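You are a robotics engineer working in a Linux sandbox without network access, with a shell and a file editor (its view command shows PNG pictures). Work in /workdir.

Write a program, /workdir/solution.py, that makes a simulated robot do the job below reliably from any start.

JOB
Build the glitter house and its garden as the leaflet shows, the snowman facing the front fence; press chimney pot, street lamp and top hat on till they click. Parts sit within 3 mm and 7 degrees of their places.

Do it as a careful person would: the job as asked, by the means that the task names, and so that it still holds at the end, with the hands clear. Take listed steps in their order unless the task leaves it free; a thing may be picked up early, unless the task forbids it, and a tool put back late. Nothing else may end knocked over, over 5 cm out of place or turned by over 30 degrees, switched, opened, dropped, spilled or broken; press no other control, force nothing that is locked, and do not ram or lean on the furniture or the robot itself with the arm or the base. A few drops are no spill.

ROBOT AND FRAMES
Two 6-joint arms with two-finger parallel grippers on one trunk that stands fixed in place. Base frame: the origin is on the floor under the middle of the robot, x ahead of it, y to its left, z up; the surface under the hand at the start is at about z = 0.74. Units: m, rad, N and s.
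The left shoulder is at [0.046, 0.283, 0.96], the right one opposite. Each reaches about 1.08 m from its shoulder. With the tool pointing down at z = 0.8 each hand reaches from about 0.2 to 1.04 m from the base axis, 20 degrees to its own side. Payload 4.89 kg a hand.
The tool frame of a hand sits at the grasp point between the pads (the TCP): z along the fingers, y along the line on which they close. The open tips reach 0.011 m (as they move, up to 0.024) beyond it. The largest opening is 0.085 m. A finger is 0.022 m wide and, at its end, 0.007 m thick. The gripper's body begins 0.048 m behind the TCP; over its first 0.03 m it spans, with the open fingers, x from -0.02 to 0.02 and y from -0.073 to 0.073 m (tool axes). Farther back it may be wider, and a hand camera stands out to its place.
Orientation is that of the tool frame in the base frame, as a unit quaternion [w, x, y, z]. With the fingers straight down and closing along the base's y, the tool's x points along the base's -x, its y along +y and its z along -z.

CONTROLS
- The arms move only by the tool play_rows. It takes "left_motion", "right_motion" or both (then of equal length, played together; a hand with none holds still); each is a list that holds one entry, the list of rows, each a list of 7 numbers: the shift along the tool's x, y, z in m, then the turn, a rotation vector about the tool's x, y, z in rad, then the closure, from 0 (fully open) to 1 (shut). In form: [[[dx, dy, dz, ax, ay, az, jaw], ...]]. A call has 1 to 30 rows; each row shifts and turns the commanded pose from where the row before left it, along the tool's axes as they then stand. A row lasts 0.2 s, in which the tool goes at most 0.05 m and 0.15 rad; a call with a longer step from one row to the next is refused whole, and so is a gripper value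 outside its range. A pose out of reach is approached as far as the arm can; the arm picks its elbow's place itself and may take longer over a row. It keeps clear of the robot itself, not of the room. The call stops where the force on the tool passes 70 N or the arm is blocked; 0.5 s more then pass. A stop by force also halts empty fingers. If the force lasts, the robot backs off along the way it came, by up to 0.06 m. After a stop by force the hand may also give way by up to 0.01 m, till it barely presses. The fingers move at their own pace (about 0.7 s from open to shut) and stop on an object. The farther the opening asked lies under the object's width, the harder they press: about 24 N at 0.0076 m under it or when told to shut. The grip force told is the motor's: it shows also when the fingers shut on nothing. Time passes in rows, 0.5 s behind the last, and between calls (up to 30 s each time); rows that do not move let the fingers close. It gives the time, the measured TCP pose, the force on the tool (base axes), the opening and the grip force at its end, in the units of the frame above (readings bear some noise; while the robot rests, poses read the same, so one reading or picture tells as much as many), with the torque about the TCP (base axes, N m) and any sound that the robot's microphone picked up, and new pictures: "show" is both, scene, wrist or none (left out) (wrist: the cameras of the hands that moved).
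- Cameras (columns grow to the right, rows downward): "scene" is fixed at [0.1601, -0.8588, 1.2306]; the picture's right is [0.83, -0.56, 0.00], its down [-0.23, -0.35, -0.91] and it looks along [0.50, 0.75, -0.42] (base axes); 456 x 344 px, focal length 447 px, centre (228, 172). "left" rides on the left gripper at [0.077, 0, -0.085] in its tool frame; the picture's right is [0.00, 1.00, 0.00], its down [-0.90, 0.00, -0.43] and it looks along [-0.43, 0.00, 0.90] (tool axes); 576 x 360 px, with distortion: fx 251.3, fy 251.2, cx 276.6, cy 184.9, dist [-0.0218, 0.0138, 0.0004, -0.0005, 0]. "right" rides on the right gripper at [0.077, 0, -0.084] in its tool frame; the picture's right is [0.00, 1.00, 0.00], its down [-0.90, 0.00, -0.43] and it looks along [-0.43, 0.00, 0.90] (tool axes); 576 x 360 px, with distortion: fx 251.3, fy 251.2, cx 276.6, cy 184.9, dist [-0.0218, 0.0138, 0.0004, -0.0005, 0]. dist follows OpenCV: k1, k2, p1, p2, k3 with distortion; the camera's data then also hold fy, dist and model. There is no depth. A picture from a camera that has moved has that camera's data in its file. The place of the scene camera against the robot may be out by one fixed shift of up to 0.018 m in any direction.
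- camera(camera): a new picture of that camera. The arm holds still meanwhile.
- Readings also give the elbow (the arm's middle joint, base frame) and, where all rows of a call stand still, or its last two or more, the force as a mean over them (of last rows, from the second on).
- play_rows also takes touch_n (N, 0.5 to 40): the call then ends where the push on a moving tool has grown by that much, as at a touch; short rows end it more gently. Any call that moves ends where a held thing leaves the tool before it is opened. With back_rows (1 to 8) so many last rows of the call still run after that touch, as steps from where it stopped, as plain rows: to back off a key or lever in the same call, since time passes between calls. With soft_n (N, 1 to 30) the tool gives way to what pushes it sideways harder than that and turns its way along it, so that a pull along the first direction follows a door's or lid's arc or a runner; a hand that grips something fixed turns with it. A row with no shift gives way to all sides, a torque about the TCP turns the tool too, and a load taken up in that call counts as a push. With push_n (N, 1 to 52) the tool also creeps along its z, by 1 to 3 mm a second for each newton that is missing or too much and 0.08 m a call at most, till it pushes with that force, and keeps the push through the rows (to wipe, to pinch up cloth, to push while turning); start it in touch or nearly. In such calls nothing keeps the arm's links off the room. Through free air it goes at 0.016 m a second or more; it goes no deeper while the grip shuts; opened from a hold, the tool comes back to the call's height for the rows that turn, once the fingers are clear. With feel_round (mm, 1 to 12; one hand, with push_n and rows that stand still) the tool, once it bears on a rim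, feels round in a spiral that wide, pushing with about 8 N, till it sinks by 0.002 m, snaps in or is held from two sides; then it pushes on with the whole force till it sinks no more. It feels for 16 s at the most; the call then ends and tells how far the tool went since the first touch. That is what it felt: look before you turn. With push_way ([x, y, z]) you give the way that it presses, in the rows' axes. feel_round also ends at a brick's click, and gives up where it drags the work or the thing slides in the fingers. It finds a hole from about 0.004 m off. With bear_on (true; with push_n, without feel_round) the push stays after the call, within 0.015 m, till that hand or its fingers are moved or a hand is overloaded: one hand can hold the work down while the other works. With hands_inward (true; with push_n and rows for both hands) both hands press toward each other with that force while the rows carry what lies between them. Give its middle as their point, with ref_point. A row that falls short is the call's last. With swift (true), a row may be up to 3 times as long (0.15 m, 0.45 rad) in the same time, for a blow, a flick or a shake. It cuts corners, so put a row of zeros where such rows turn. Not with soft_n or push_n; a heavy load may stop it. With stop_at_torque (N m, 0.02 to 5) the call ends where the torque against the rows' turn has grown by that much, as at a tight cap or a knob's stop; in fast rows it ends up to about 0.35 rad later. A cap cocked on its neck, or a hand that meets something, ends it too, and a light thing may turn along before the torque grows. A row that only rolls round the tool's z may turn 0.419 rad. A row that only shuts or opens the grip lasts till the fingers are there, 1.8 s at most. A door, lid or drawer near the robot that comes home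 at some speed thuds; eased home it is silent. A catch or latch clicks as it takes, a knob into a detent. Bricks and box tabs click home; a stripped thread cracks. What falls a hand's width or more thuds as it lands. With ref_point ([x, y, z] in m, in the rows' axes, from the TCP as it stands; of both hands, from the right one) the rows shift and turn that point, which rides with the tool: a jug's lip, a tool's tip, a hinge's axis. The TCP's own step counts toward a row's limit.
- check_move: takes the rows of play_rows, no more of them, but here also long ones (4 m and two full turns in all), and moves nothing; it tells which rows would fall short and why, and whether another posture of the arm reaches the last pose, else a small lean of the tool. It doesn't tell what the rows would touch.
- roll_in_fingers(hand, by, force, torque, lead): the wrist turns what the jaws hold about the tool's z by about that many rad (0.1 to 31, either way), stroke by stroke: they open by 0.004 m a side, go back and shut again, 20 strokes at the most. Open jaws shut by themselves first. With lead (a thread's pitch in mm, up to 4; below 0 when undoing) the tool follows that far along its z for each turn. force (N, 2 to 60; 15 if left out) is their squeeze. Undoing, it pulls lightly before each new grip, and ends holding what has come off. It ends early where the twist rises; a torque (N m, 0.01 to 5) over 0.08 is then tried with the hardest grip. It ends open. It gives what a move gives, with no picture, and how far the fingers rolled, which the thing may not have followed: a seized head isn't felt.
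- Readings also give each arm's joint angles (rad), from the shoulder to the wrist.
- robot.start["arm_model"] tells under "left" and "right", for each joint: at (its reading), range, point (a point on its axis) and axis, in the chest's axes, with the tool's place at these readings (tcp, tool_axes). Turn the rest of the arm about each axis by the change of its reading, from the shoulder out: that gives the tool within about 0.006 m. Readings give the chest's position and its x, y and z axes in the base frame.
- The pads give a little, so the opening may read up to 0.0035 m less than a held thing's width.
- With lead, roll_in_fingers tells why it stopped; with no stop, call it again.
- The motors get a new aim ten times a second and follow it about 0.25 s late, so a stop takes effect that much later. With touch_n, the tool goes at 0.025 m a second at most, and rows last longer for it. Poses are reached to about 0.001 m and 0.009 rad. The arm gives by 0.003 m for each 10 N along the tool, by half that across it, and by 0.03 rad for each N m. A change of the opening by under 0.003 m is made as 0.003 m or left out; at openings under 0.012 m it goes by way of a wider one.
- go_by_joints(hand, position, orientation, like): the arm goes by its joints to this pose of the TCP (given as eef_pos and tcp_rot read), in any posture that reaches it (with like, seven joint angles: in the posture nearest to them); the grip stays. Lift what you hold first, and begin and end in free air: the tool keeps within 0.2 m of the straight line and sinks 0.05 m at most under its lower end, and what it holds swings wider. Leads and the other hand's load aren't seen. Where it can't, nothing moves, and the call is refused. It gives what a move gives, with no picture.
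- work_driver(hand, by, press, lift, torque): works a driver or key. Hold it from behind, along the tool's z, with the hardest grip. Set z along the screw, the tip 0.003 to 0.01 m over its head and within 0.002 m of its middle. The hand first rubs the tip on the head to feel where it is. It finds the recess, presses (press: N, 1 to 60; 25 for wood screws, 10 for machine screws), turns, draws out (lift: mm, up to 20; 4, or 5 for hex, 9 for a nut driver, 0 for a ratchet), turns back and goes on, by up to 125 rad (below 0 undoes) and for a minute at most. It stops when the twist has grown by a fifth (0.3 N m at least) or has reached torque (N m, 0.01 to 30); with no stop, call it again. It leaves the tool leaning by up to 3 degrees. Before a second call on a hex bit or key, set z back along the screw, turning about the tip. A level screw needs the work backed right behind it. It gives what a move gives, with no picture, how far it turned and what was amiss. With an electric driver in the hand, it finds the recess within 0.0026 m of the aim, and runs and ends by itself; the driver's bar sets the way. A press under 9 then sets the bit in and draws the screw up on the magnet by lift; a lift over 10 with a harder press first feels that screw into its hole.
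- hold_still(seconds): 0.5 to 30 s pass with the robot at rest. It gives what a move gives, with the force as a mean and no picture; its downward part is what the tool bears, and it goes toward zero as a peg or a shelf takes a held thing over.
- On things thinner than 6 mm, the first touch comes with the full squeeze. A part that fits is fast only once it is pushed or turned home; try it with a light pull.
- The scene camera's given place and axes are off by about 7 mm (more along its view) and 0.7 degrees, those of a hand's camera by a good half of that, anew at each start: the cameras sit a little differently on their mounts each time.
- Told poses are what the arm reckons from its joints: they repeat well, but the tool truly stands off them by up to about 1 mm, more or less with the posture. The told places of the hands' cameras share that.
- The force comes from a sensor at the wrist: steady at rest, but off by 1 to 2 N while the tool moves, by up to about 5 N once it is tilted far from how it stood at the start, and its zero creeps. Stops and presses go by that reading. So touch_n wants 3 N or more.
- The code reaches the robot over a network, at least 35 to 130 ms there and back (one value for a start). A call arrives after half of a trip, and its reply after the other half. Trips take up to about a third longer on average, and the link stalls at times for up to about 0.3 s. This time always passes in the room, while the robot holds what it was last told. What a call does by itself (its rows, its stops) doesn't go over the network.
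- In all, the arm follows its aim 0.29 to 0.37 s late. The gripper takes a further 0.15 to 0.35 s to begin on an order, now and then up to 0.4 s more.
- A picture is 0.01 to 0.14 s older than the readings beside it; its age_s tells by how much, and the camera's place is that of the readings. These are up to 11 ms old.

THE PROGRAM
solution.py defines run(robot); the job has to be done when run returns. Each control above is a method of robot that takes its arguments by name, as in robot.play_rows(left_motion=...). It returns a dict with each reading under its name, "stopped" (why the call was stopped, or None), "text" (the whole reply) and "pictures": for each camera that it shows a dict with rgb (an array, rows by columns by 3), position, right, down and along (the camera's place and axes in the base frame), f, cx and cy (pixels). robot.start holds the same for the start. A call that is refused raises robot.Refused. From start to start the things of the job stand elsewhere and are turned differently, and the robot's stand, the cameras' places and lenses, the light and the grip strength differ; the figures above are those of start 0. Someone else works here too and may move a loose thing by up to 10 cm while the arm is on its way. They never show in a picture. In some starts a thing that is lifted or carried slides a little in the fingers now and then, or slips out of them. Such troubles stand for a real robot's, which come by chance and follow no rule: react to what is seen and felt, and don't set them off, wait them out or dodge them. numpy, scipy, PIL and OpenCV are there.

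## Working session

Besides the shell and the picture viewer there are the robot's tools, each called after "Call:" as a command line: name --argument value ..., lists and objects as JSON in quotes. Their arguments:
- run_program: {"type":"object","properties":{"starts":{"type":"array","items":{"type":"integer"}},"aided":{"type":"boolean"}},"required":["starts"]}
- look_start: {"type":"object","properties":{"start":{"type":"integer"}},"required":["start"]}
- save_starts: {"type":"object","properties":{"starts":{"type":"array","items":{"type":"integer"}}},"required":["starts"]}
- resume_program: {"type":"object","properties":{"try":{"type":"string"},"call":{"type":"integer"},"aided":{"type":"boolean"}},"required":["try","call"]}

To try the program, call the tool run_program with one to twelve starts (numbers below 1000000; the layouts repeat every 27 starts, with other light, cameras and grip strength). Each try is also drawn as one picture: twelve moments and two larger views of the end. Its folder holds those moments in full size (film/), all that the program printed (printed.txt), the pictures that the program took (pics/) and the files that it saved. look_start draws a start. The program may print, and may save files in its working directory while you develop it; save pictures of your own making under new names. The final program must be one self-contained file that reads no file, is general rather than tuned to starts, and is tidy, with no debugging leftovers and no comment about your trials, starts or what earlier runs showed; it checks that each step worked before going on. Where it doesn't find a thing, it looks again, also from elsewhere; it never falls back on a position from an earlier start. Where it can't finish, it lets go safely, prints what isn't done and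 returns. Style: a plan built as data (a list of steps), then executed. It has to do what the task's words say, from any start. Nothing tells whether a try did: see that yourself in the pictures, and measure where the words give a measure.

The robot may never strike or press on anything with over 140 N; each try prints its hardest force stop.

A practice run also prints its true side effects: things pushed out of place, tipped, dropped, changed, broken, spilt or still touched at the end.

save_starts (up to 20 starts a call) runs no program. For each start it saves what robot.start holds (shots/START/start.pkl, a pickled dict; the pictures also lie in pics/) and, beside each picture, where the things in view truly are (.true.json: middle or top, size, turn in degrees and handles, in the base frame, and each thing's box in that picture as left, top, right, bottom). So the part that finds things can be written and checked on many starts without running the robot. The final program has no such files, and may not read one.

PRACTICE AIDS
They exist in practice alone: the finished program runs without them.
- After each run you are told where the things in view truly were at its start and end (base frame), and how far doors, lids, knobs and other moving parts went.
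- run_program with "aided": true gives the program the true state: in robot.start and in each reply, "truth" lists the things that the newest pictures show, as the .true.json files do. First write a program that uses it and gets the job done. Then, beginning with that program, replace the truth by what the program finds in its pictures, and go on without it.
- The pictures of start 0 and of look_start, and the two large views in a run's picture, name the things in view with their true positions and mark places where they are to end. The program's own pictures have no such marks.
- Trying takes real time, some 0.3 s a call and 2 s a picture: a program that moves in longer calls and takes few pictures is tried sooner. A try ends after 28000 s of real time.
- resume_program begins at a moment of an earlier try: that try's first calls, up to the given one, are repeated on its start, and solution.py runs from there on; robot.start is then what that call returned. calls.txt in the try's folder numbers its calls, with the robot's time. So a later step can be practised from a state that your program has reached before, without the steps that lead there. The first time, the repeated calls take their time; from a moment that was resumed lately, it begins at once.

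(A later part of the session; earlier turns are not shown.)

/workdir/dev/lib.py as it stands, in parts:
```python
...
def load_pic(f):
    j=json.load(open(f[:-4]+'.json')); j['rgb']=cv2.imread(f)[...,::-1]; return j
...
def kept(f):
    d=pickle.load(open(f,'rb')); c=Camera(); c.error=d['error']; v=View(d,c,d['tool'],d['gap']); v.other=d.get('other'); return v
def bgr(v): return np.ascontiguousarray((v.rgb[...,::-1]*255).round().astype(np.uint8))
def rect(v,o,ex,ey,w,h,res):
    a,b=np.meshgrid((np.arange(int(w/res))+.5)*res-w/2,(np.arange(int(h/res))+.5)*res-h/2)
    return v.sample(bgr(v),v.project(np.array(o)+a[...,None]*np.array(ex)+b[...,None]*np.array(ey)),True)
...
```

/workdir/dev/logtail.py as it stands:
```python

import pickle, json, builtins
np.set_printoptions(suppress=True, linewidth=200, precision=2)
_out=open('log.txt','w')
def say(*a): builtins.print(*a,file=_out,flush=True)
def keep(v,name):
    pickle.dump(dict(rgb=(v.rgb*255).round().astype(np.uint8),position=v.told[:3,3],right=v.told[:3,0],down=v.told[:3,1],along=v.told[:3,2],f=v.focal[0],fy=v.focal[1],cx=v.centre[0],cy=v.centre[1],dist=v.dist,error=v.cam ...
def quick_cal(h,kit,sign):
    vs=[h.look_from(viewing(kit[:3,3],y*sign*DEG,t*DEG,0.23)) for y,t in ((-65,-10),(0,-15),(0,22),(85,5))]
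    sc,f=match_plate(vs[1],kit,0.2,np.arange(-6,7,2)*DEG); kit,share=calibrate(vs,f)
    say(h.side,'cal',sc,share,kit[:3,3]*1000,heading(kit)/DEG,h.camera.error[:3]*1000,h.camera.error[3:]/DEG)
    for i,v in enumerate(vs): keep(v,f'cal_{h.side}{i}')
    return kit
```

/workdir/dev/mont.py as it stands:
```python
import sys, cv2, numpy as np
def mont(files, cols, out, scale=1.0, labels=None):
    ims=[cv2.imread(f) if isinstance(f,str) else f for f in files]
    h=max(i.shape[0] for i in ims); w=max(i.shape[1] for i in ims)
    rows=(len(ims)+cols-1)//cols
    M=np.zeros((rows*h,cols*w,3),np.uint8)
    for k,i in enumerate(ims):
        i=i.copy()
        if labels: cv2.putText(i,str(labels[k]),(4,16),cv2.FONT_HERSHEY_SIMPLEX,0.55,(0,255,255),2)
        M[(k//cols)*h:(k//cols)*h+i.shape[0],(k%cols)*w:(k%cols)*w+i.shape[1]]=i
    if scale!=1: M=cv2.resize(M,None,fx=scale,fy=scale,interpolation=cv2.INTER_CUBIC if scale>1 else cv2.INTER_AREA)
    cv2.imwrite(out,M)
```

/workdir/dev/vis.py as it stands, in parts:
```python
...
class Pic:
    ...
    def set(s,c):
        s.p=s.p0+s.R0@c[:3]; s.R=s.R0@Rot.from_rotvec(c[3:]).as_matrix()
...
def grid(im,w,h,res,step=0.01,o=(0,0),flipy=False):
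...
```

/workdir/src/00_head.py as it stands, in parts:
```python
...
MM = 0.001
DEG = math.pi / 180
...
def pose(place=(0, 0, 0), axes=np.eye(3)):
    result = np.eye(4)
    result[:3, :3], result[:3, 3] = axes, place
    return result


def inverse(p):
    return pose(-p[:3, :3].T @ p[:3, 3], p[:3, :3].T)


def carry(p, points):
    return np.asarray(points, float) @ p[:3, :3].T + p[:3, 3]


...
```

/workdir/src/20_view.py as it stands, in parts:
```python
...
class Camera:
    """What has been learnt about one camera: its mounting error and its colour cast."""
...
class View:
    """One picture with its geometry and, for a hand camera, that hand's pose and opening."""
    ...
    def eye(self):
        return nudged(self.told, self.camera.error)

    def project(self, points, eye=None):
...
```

View /workdir/v/a.png

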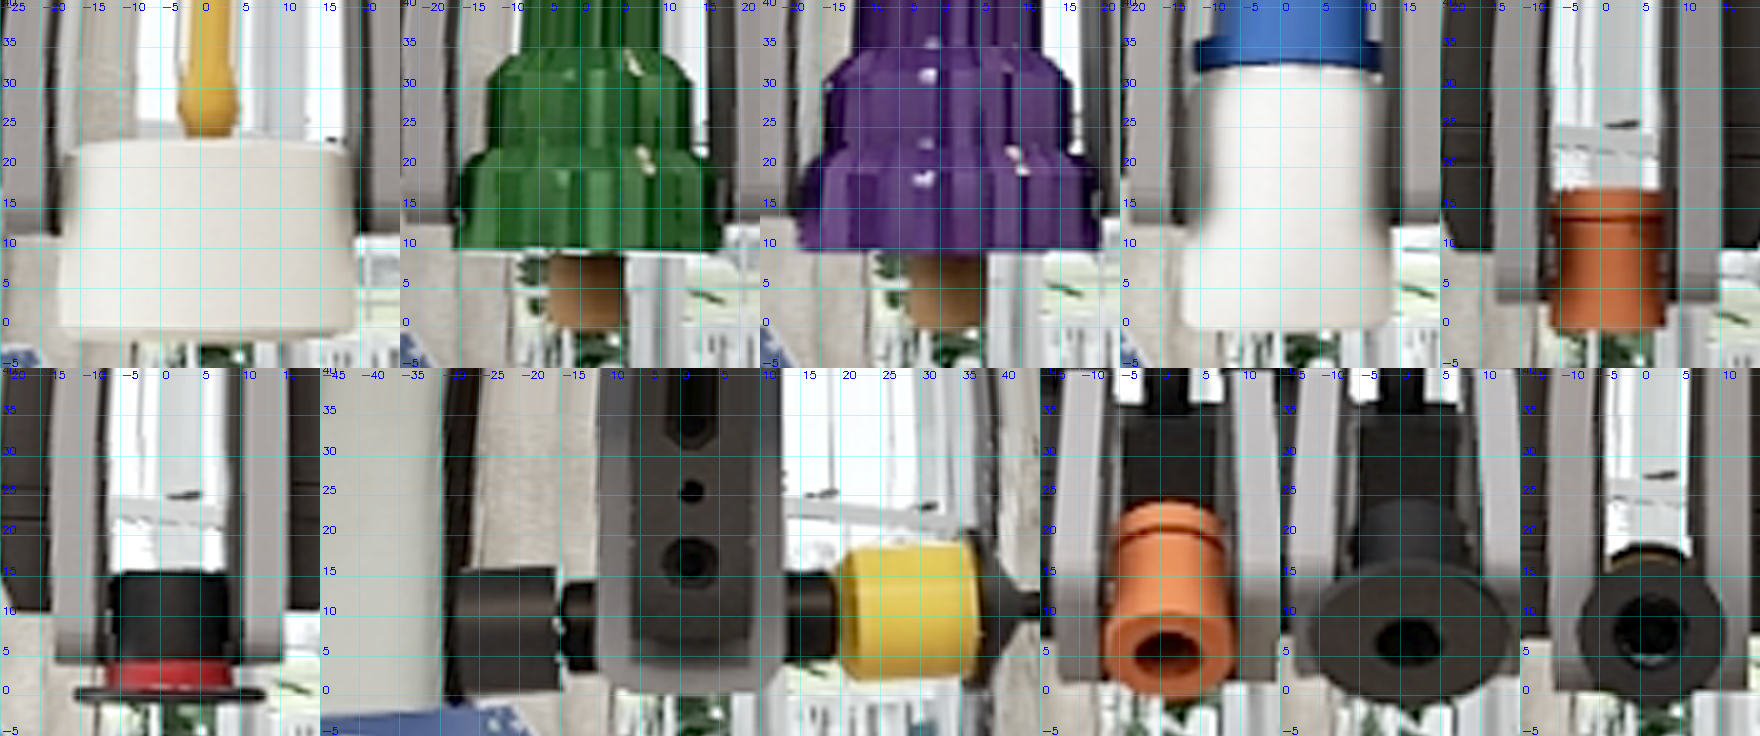

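View /workdir/v/b.png

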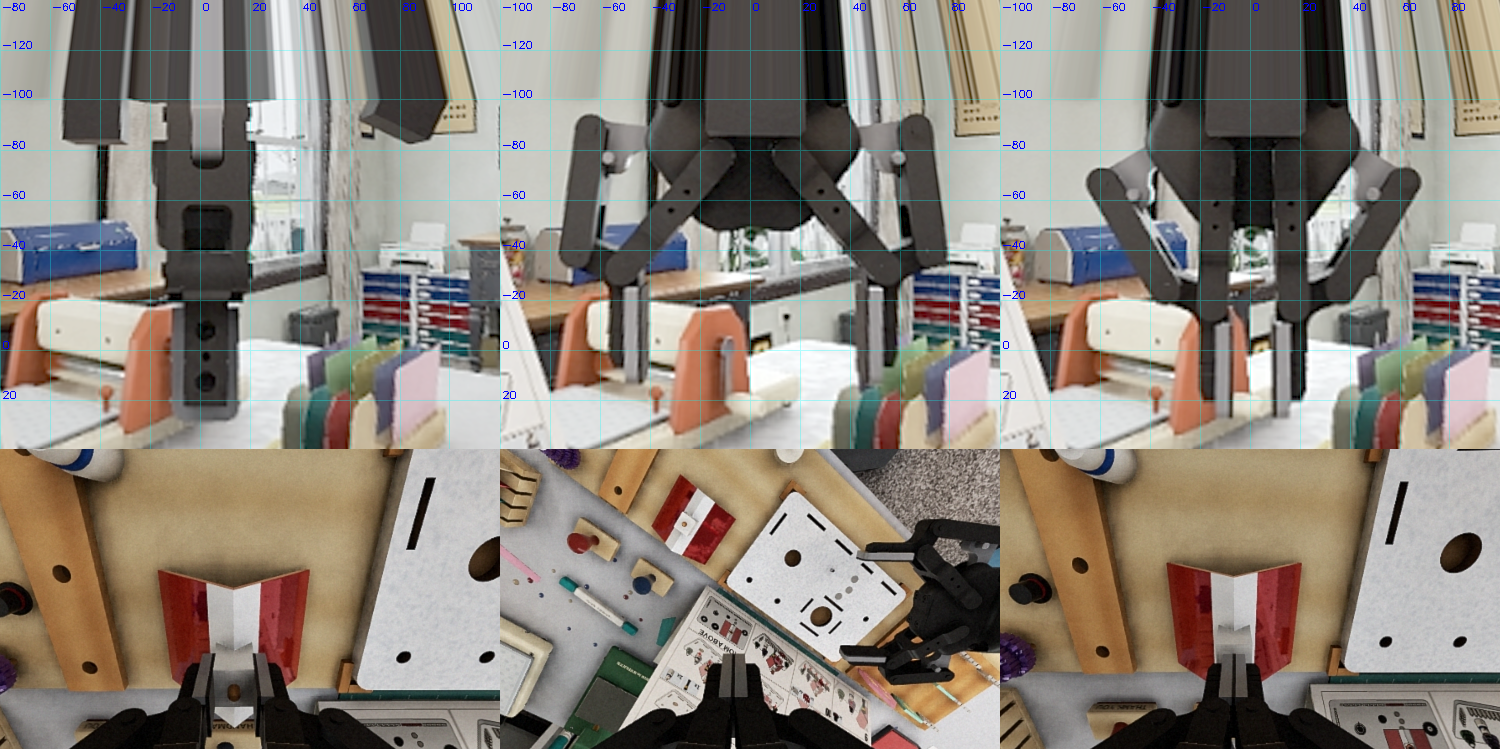

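```bash
cd /workdir
cat > src/05_solid.py <<'E'

# ---------------------------------------------------------------------------- solids

class Piece:
    """A convex solid of one colour, made from corners given in millimetres."""

    def __init__(self, corners, colour=None):
        corners = np.asarray(corners, float) * MM
        hull = ConvexHull(corners)
        self.corners, self.colour = corners[hull.vertices], colour
        self.planes = hull.equations[np.unique(hull.equations.round(6), axis=0, return_index=True)[1]]
        self.faces = corners[hull.simplices]
        self.low, self.high = corners.min(0), corners.max(0)

    def distance(self, points):
        """About how far the points lie outside; negative inside."""
        return (points @ self.planes[:, :3].T + self.planes[:, 3]).max(1)

    def hit(self, origin, rays):
        """How many ray lengths away each ray enters the piece; infinite for a miss."""
        height = self.planes[:, :3] @ origin + self.planes[:, 3]
        slope = rays @ self.planes[:, :3].T
        slope[slope == 0] = 1e-12
        at = -height / slope
        enter = np.where(slope < 0, at, 0).max(1)
        leave = np.where(slope > 0, at, np.inf).min(1)
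        return np.where(enter < leave, enter, np.inf)

    def skin(self, spacing):
        """Points all over the surface."""
        points = [self.corners]
        for a, b, c in self.faces:
            count = math.ceil(2 * max(map(np.linalg.norm, (b - a, c - a, c - b))) / spacing)
            i, j = np.triu_indices(count + 1)
            points.append(a + np.outer(i / count, b - a) + np.outer(1 - j / count, c - a))
        points = np.vstack(points[1:])
        thinned = np.unique(np.round(points / spacing), axis=0, return_index=True)[1]
        return np.vstack([self.corners, points[thinned]])


def box(xs, ys, zs, colour=None):
    return Piece([(x, y, z) for x in xs for y in ys for z in zs], colour)


def slab(xs, outline, colour=None):
    """An outline in y and z, drawn out along x."""
    return Piece([(x, y, z) for x in xs for y, z in outline], colour)


def lathed(colour, *profile, at=(0, 0), sides=20):
    """A round piece from its (radius, height) pairs."""
    angles = np.linspace(0, 2 * math.pi, sides, endpoint=False)
    return Piece([(at[0] + r * math.cos(a), at[1] + r * math.sin(a), z)
                  for r, z in profile for a in angles], colour)


def first_hits(pieces, frame, origin, rays):
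    """For each ray the index of the piece that it meets first (or -1), and how far away."""
    local = inverse(frame)
    origin, rays = carry(local, origin), rays @ local[:3, :3].T
    depths = np.array([piece.hit(origin, rays) for piece in pieces])
    nearest = depths.min(0)
    return np.where(np.isfinite(nearest), depths.argmin(0), -1), nearest


def clearance(points, bodies, limit=30 * MM):
    """The least distance from the points to any of the (pieces, pose) bodies, up to a limit."""
    least = limit
    for pieces, frame in bodies:
        local = carry(inverse(frame), points)
        low, high = local.min(0), local.max(0)
        for piece in pieces:
            if np.all(low < piece.high + limit) and np.all(high > piece.low - limit):
                near = local[np.all((local > piece.low - limit) & (local < piece.high + limit), 1)]
                if len(near):
                    least = min(least, piece.distance(near).min())
    return least

E
cat > src/10_kit.py <<'E'

# ---------------------------------------------------------------------------- the kit (mm)

TABLE_HEIGHT = 0.74
PLATE_HALF = (85, 130)
TABLE, BOARD, RACK = -22, -13, -4

# The plate's slots (x, y, length along x, length along y) and holes (x, y, diameter).
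OPENINGS = (
    (-28, -127, 36.5, 5.5), (-64, -83, 5.5, 36.5), (-64, -24, 5.5, 36.5), (-64, 30, 5.5, 26.5),
    (-64, 84, 5.5, 36.5), (40, -4.5, 30.5, 5.5), (40, 64.5, 30.5, 5.5), (10, 30, 5.5, 44.5),
    (70, 30, 5.5, 44.5), (64, -110, 10.5), (64, -50, 10.5), (-4, 96, 10.5), (-4, -76, 26.9),
    (40, 30, 38.8))
LAMP_PEG = (-30, -12)

# What things can rest on.
FLOORS = (
    box((-146, 500), (-1100, 700), (TABLE - 30, TABLE)),
    box((-132, 101), (-438, 428), (TABLE, BOARD)),
    box((-85, 95), (-362, -318), (BOARD, RACK)),
    box((-85, 95), (160, 420), (BOARD, RACK)),
    box((-80, 90), (-140, 130), (BOARD, 0)))

# What stands round the work: pegs, the plate's brackets, leaflet, stamps and paper racks.
FURNITURE = (
    lathed(None, (3, 0), (3, 8), at=LAMP_PEG, sides=8),
    lathed(None, (3, BOARD), (3, BOARD + 8), at=(75, -405), sides=8),
    *(box(xs, ys, (BOARD, RACK)) for xs in ((-87, -60), (75, 98))
      for ys in ((-148, -120), (105, 133))),
    Piece([(x, y, z) for y in (-162, 262) for x, z in ((110, TABLE), (285, 240), (300, TABLE))]),
    *(piece for y in (-240, -340) for piece in (
        box((138, 180), (y - 33, y + 33), (TABLE, 0)),
        lathed(None, (9, 0), (18, 45), (10, 62), at=(159, y), sides=8))),
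    box((118, 240), (-900, -432), (TABLE, 90)))


def tree(colour, radii):
    """Tiers of 12 mm on a trunk, under a tip of snow."""
    tiers = [lathed(colour, (r - 0.4, 10 + 12 * i), (r - 0.4, 19.5 + 12 * i), (upper, 22 + 12 * i))
             for i, (r, upper) in enumerate(zip(radii, radii[1:] + (6.5,)))]
    top = 10 + 12 * len(radii)
    return [lathed("wood", (4, 0), (5, 1), (5, 10)), *tiers,
            lathed("white", (6.5, top), (0.5, top + 10))]


def panel(colour, tab, *outlines):
    """Flat pieces, 5 mm thick, over a tab."""
    tab_outline = [(y * s, z) for s in (-1, 1) for y, z in
                   ((tab / 2 - 1.5, 0), (tab / 2, 1.5), (tab / 2, 9))]
    return [slab((-2.5, 2.5), outline, colour) for outline in (tab_outline, *outlines)]


def pointed(y, half, bottom, shoulder, top):
    return [(y - half, bottom), (y + half, bottom), (y - half, shoulder), (y + half, shoulder),
            (y, top)]


def rail(half, bottom, top):
    return [(y, z) for y in (-half, half) for z in (bottom, top)]


def roof_side(side):
    return [slab((-43, 43), [(side * y, z) for y, z in outline], colour) for colour, outline in (
        ("red", ((47.5, 0), (50, 2.2), (13.5, 38), (11.3, 35.8))),
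        ("white", ((13.5, 38), (11.3, 35.8), (0, 47), (0, 51.3))))]


SHAPES = {
    "tea light": [lathed("white", (17.5, 0), (19, 1.5), (19, 22)),
                  lathed("amber", (2, 22), (3.7, 26.5), (3, 32), (0.4, 40), sides=10)],
    "side wall": panel("mint", 30, rail(27, 9, 58)),
    "door gable": panel("pink", 44, pointed(0, 37, 9, 60, 97)),
    "back gable": panel("pink", 44, pointed(0, 37, 9, 60, 97)),
    "roof": [*roof_side(-1), *roof_side(1), box((-10, 10), (-10, 10), (42, 70), "white"),
             lathed("wood", (3, 70), (3, 76.5), (1.8, 78), sides=10)],
    "chimney pot": [lathed("clay", (7.5, 0), (7.5, 16)), lathed("black", (5, 15), (5, 16.1))],
    "tall tree": tree("purple", (18.5, 15.5, 12, 9)),
    "small tree": tree("green", (16.5, 13, 9)),
    "snowman": [lathed("white", (12, 0), (13, 1), (13, 29), (11, 32)),
                lathed("blue", (11.8, 32), (11.8, 36)),
                lathed("white", (10, 36), (10, 48), (7, 51)),
                lathed("wood", (3, 51), (3, 57.5), (1.8, 59), sides=10),
                Piece([(-19.5, 0, 42), (-9, -2, 42), (-9, 2, 42), (-9, 0, 40), (-9, 0, 44)], "clay")],
    "street lamp": [lathed("black", (8, 0), (8, 12)), lathed("black", (6, 12), (6, 47)),
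                    lathed("yellow", (6, 47), (8.5, 50), (8.5, 64)),
                    lathed("black", (9.5, 64), (9.5, 65), (2, 70)),
                    lathed("black", (1.8, 70), (1.8, 74), sides=8)],
    "top hat": [lathed("black", (12, 0), (12, 1.5)), lathed("red", (8.3, 1.5), (8.3, 4.5)),
                lathed("black", (8, 4.5), (8, 16))],
    "gate": panel("red", 26, rail(23, 9, 13), rail(23, 24, 28),
                  *(pointed(y, 4, 9, top - 4, top)
                    for y, top in ((-19, 40), (-6.3, 46), (6.3, 46), (19, 40)))),
    "fence": panel("white", 36, rail(28, 9, 13), rail(28, 24, 28),
                   *(pointed(y, 4, 9, 35, 39) for y in (-24, -12, 0, 12, 24))),
}

E
cat >> dev/lib.py <<'E'
def draw(im,v,pieces,frame,S=1,col=(0,255,0),off=(0,0)):
    for p in pieces:
        P=carry(frame,p.corners)
        h=ConvexHull(p.corners); 
        es=set()
        for k,(s,nb) in enumerate(zip(h.simplices,h.neighbors)):
            for j in range(3):
                n1,n2=h.equations[k],h.equations[nb[j]]
                e=carry(inverse(frame),v.eye[:3,3]); f1=n1[:3]@e+n1[3]>0; f2=n2[:3]@e+n2[3]>0
                if f1!=f2 or (f1 and n1[:3]@n2[:3]<0.5 and p.colour is None): es.add(tuple(sorted(np.delete(s,j))))
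        for a,b in es:
            L=P[a]+np.linspace(0,1,20)[:,None]*(P[b]-P[a]); L=L[carry(inverse(v.eye),L)[:,2]>0.03]
            q=carry(inverse(v.eye),L); L=L[np.hypot(q[:,0],q[:,1])<1.6*q[:,2]]
            if len(L)>1: cv2.polylines(im,[np.round(((v.project(L)-off+.5)*S-.5)*8).astype(np.int32)],False,col,1,cv2.LINE_AA,3)
    return im
def crop(v,centre,half,S,bodies=(),gamma=1):
    u=np.round(v.project(centre)).astype(int); off=u-half
    im=np.pad(bgr(v),((400,400),(400,400),(0,0)))[np.clip(off[1]+400,0,1000):,np.clip(off[0]+400,0,1200):][:2*half,:2*half]
    im=cv2.resize((255*(im/255.)**gamma).astype(np.uint8),None,fx=S,fy=S,interpolation=cv2.INTER_CUBIC)
    for b in bodies: draw(im,v,b[0],b[1],S,b[2] if len(b)>2 else (255,255,0),off)
    return im
E
cat > dev/m4.py <<'E'
from lib import *
c=Camera(); c.error=np.load('corr0R.npy'); kit=pose([0.66115,-0.0899,0.7623])
G=lambda n,r='005':View(load_pic(f'../runs/{r}_start0/pics/{n:03d}_right.png'),c)
ims=[]
for v in (G(0),G(65),G(68),G(60),G(16),G(2,'004')):
    im=bgr(v); draw(im,v,FLOORS+FURNITURE,kit); ims.append(cv2.rotate(im,cv2.ROTATE_180))
mont(ims,3,'../v/a.png')
peg=[(FURNITURE[:1],kit)]; P=carry(kit,[-.03,-.012,0])
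ims=[crop(G(n),P,15,10,peg) for n in (6,19,40)]
ims+=[crop(G(45),[0.601,-0.36,0.778],75,2,[(SHAPES['snowman'],pose([0.601,-0.36,0.749]))])]
ims+=[crop(G(n),[0.708,-0.322,0.788],100,1.5,[(SHAPES['roof'],pose([0.708,-0.322,0.749]))]) for n in (45,70)]
cl=Camera(); cl.error=np.r_[np.array([1.18,3.553,0.987])*MM,np.array([-0.301,0.045,-0.105])*DEG]
v=View(load_pic('../runs/005_start0/pics/079_left.png'),cl); o=np.array([.0005,.0007,.0009])
for n,x,y,h in (('gate',.596,.112,50),('fence',.596,.205,60),('door gable',.666,.112,75)):
    ims.append(crop(v,[x,y,0.775+0.03*(h>70)],h,150/h,[(SHAPES[n],pose(np.array([x,y,0.749])+o))]))
ims+=[crop(G(60),[0.733,-0.536,0.768],50,3,[(SHAPES['small tree'],pose([0.733,-0.536,0.74]))])]
ims+=[crop(G(45),[0.604,-0.28,0.765],50,3,[(SHAPES['tea light'],pose([0.604,-0.28,0.749]))])]
mont(ims,6,'../v/b.png')
E
cd dev; python3 m4.py
```

```text
(no output)
```

View /workdir/v/a.png

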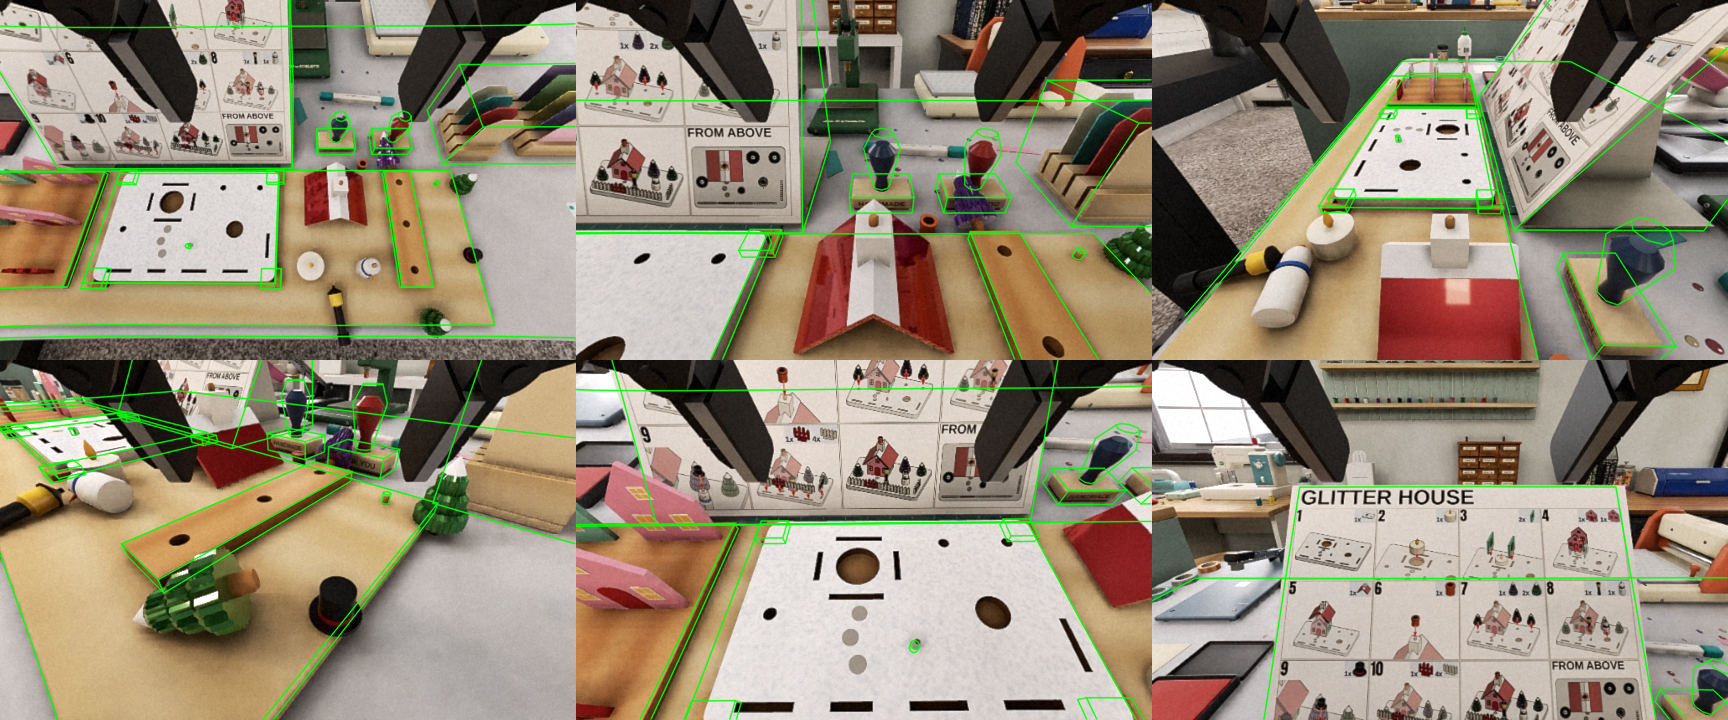

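View /workdir/v/b.png

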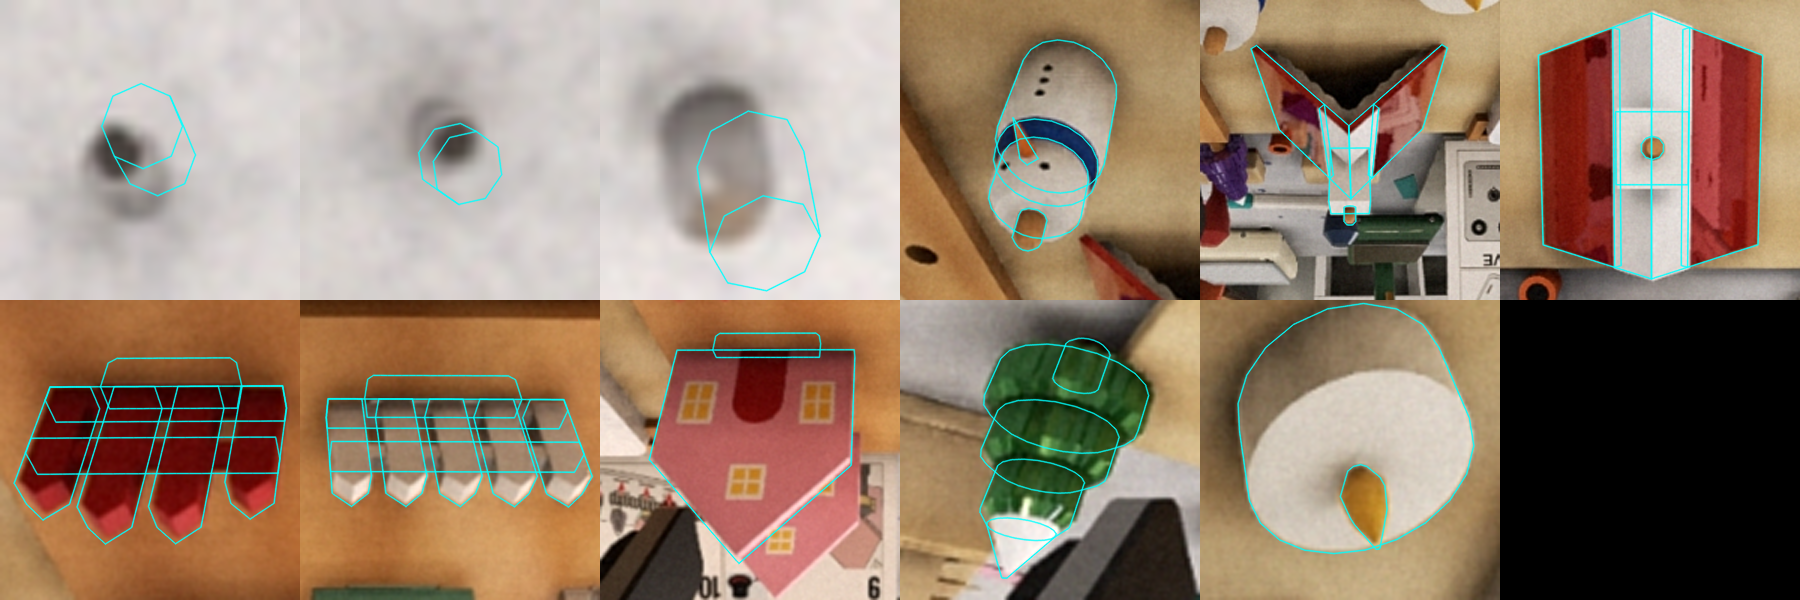

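```bash
cd /workdir && ls -la . src dev && cat dev/build.sh && wc -l src/*.py dev/*.py
```

```text
.:
total 68
drwxr-xr-x 10 agent agent  4096 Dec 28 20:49 .
drwxr-xr-x 22 root  root   4096 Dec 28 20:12 ..
drwxr-xr-x  2 agent agent  4096 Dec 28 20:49 __pycache__
drwxr-xr-x  2 agent agent  4096 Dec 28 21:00 dev
drwxr-xr-x  2 agent agent  4096 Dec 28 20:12 pics
drwxr-xr-x  8 agent agent  4096 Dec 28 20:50 runs
drwxr-xr-x 29 agent agent  4096 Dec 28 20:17 shots
-rw-r--r--  1 agent agent 22022 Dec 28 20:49 solution.py
drwxr-xr-x  2 agent agent  4096 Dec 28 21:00 src
drwxr-xr-x  3 agent agent  4096 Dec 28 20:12 start0
drwxr-xr-x  2 agent agent  4096 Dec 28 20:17 v

dev:
total 76
drwxr-xr-x  2 agent agent 4096 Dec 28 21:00 .
drwxr-xr-x 10 agent agent 4096 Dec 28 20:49 ..
-rw-r--r--  1 agent agent 3273 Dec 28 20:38 base.py
-rwxr-xr-x  1 agent agent   97 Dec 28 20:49 build.sh
-rw-r--r--  1 agent agent  176 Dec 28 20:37 corr0R.npy
-rw-r--r--  1 agent agent 2538 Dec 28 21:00 lib.py
-rw-r--r--  1 agent agent  899 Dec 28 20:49 logtail.py
-rw-r--r--  1 agent agent  819 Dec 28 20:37 m1.py
-rw-r--r--  1 agent agent  754 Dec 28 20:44 m2.py
-rw-r--r--  1 agent agent 1300 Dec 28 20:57 m3.py
-rw-r--r--  1 agent agent 1253 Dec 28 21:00 m4.py
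-rw-r--r--  1 agent agent  662 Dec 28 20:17 mont.py
-rw-r--r--  1 agent agent  907 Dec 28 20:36 plate0.py
-rw-r--r--  1 agent agent 2949 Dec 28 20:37 plate1.py
-rw-r--r--  1 agent agent  603 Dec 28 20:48 t2.py
-rw-r--r--  1 agent agent  431 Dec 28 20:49 t3.py
-rw-r--r--  1 agent agent  893 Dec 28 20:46 t_plate.py
-rw-r--r--  1 agent agent 2488 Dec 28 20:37 vis.py
-rw-r--r--  1 agent agent 2436 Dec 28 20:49 x1.py

src:
total 44
drwxr-xr-x  2 agent agent 4096 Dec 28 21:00 .
drwxr-xr-x 10 agent agent 4096 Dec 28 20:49 ..
-rw-r--r--  1 agent agent 2158 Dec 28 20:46 00_head.py
-rw-r--r--  1 agent agent 3371 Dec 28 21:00 05_solid.py
-rw-r--r--  1 agent agent 4642 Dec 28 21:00 10_kit.py
-rw-r--r--  1 agent agent 3398 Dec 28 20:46 20_view.py
-rw-r--r--  1 agent agent 5424 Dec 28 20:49 30_plate.py
-rw-r--r--  1 agent agent 7139 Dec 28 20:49 50_hand.py
#!/bin/bash
cd /workdir; cat src/[0-9]*.py "$@" > solution.py; python3 -m py_compile solution.py
   92 src/00_head.py
   78 src/05_solid.py
   96 src/10_kit.py
   77 src/20_view.py
  120 src/30_plate.py
  155 src/50_hand.py
   67 dev/base.py
   43 dev/lib.py
   13 dev/logtail.py
   13 dev/m1.py
   12 dev/m2.py
   17 dev/m3.py
   18 dev/m4.py
   12 dev/mont.py
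   20 dev/plate0.py
   48 dev/plate1.py
    9 dev/t2.py
    6 dev/t3.py
   16 dev/t_plate.py
   40 dev/vis.py
   27 dev/x1.py
  979 total
```

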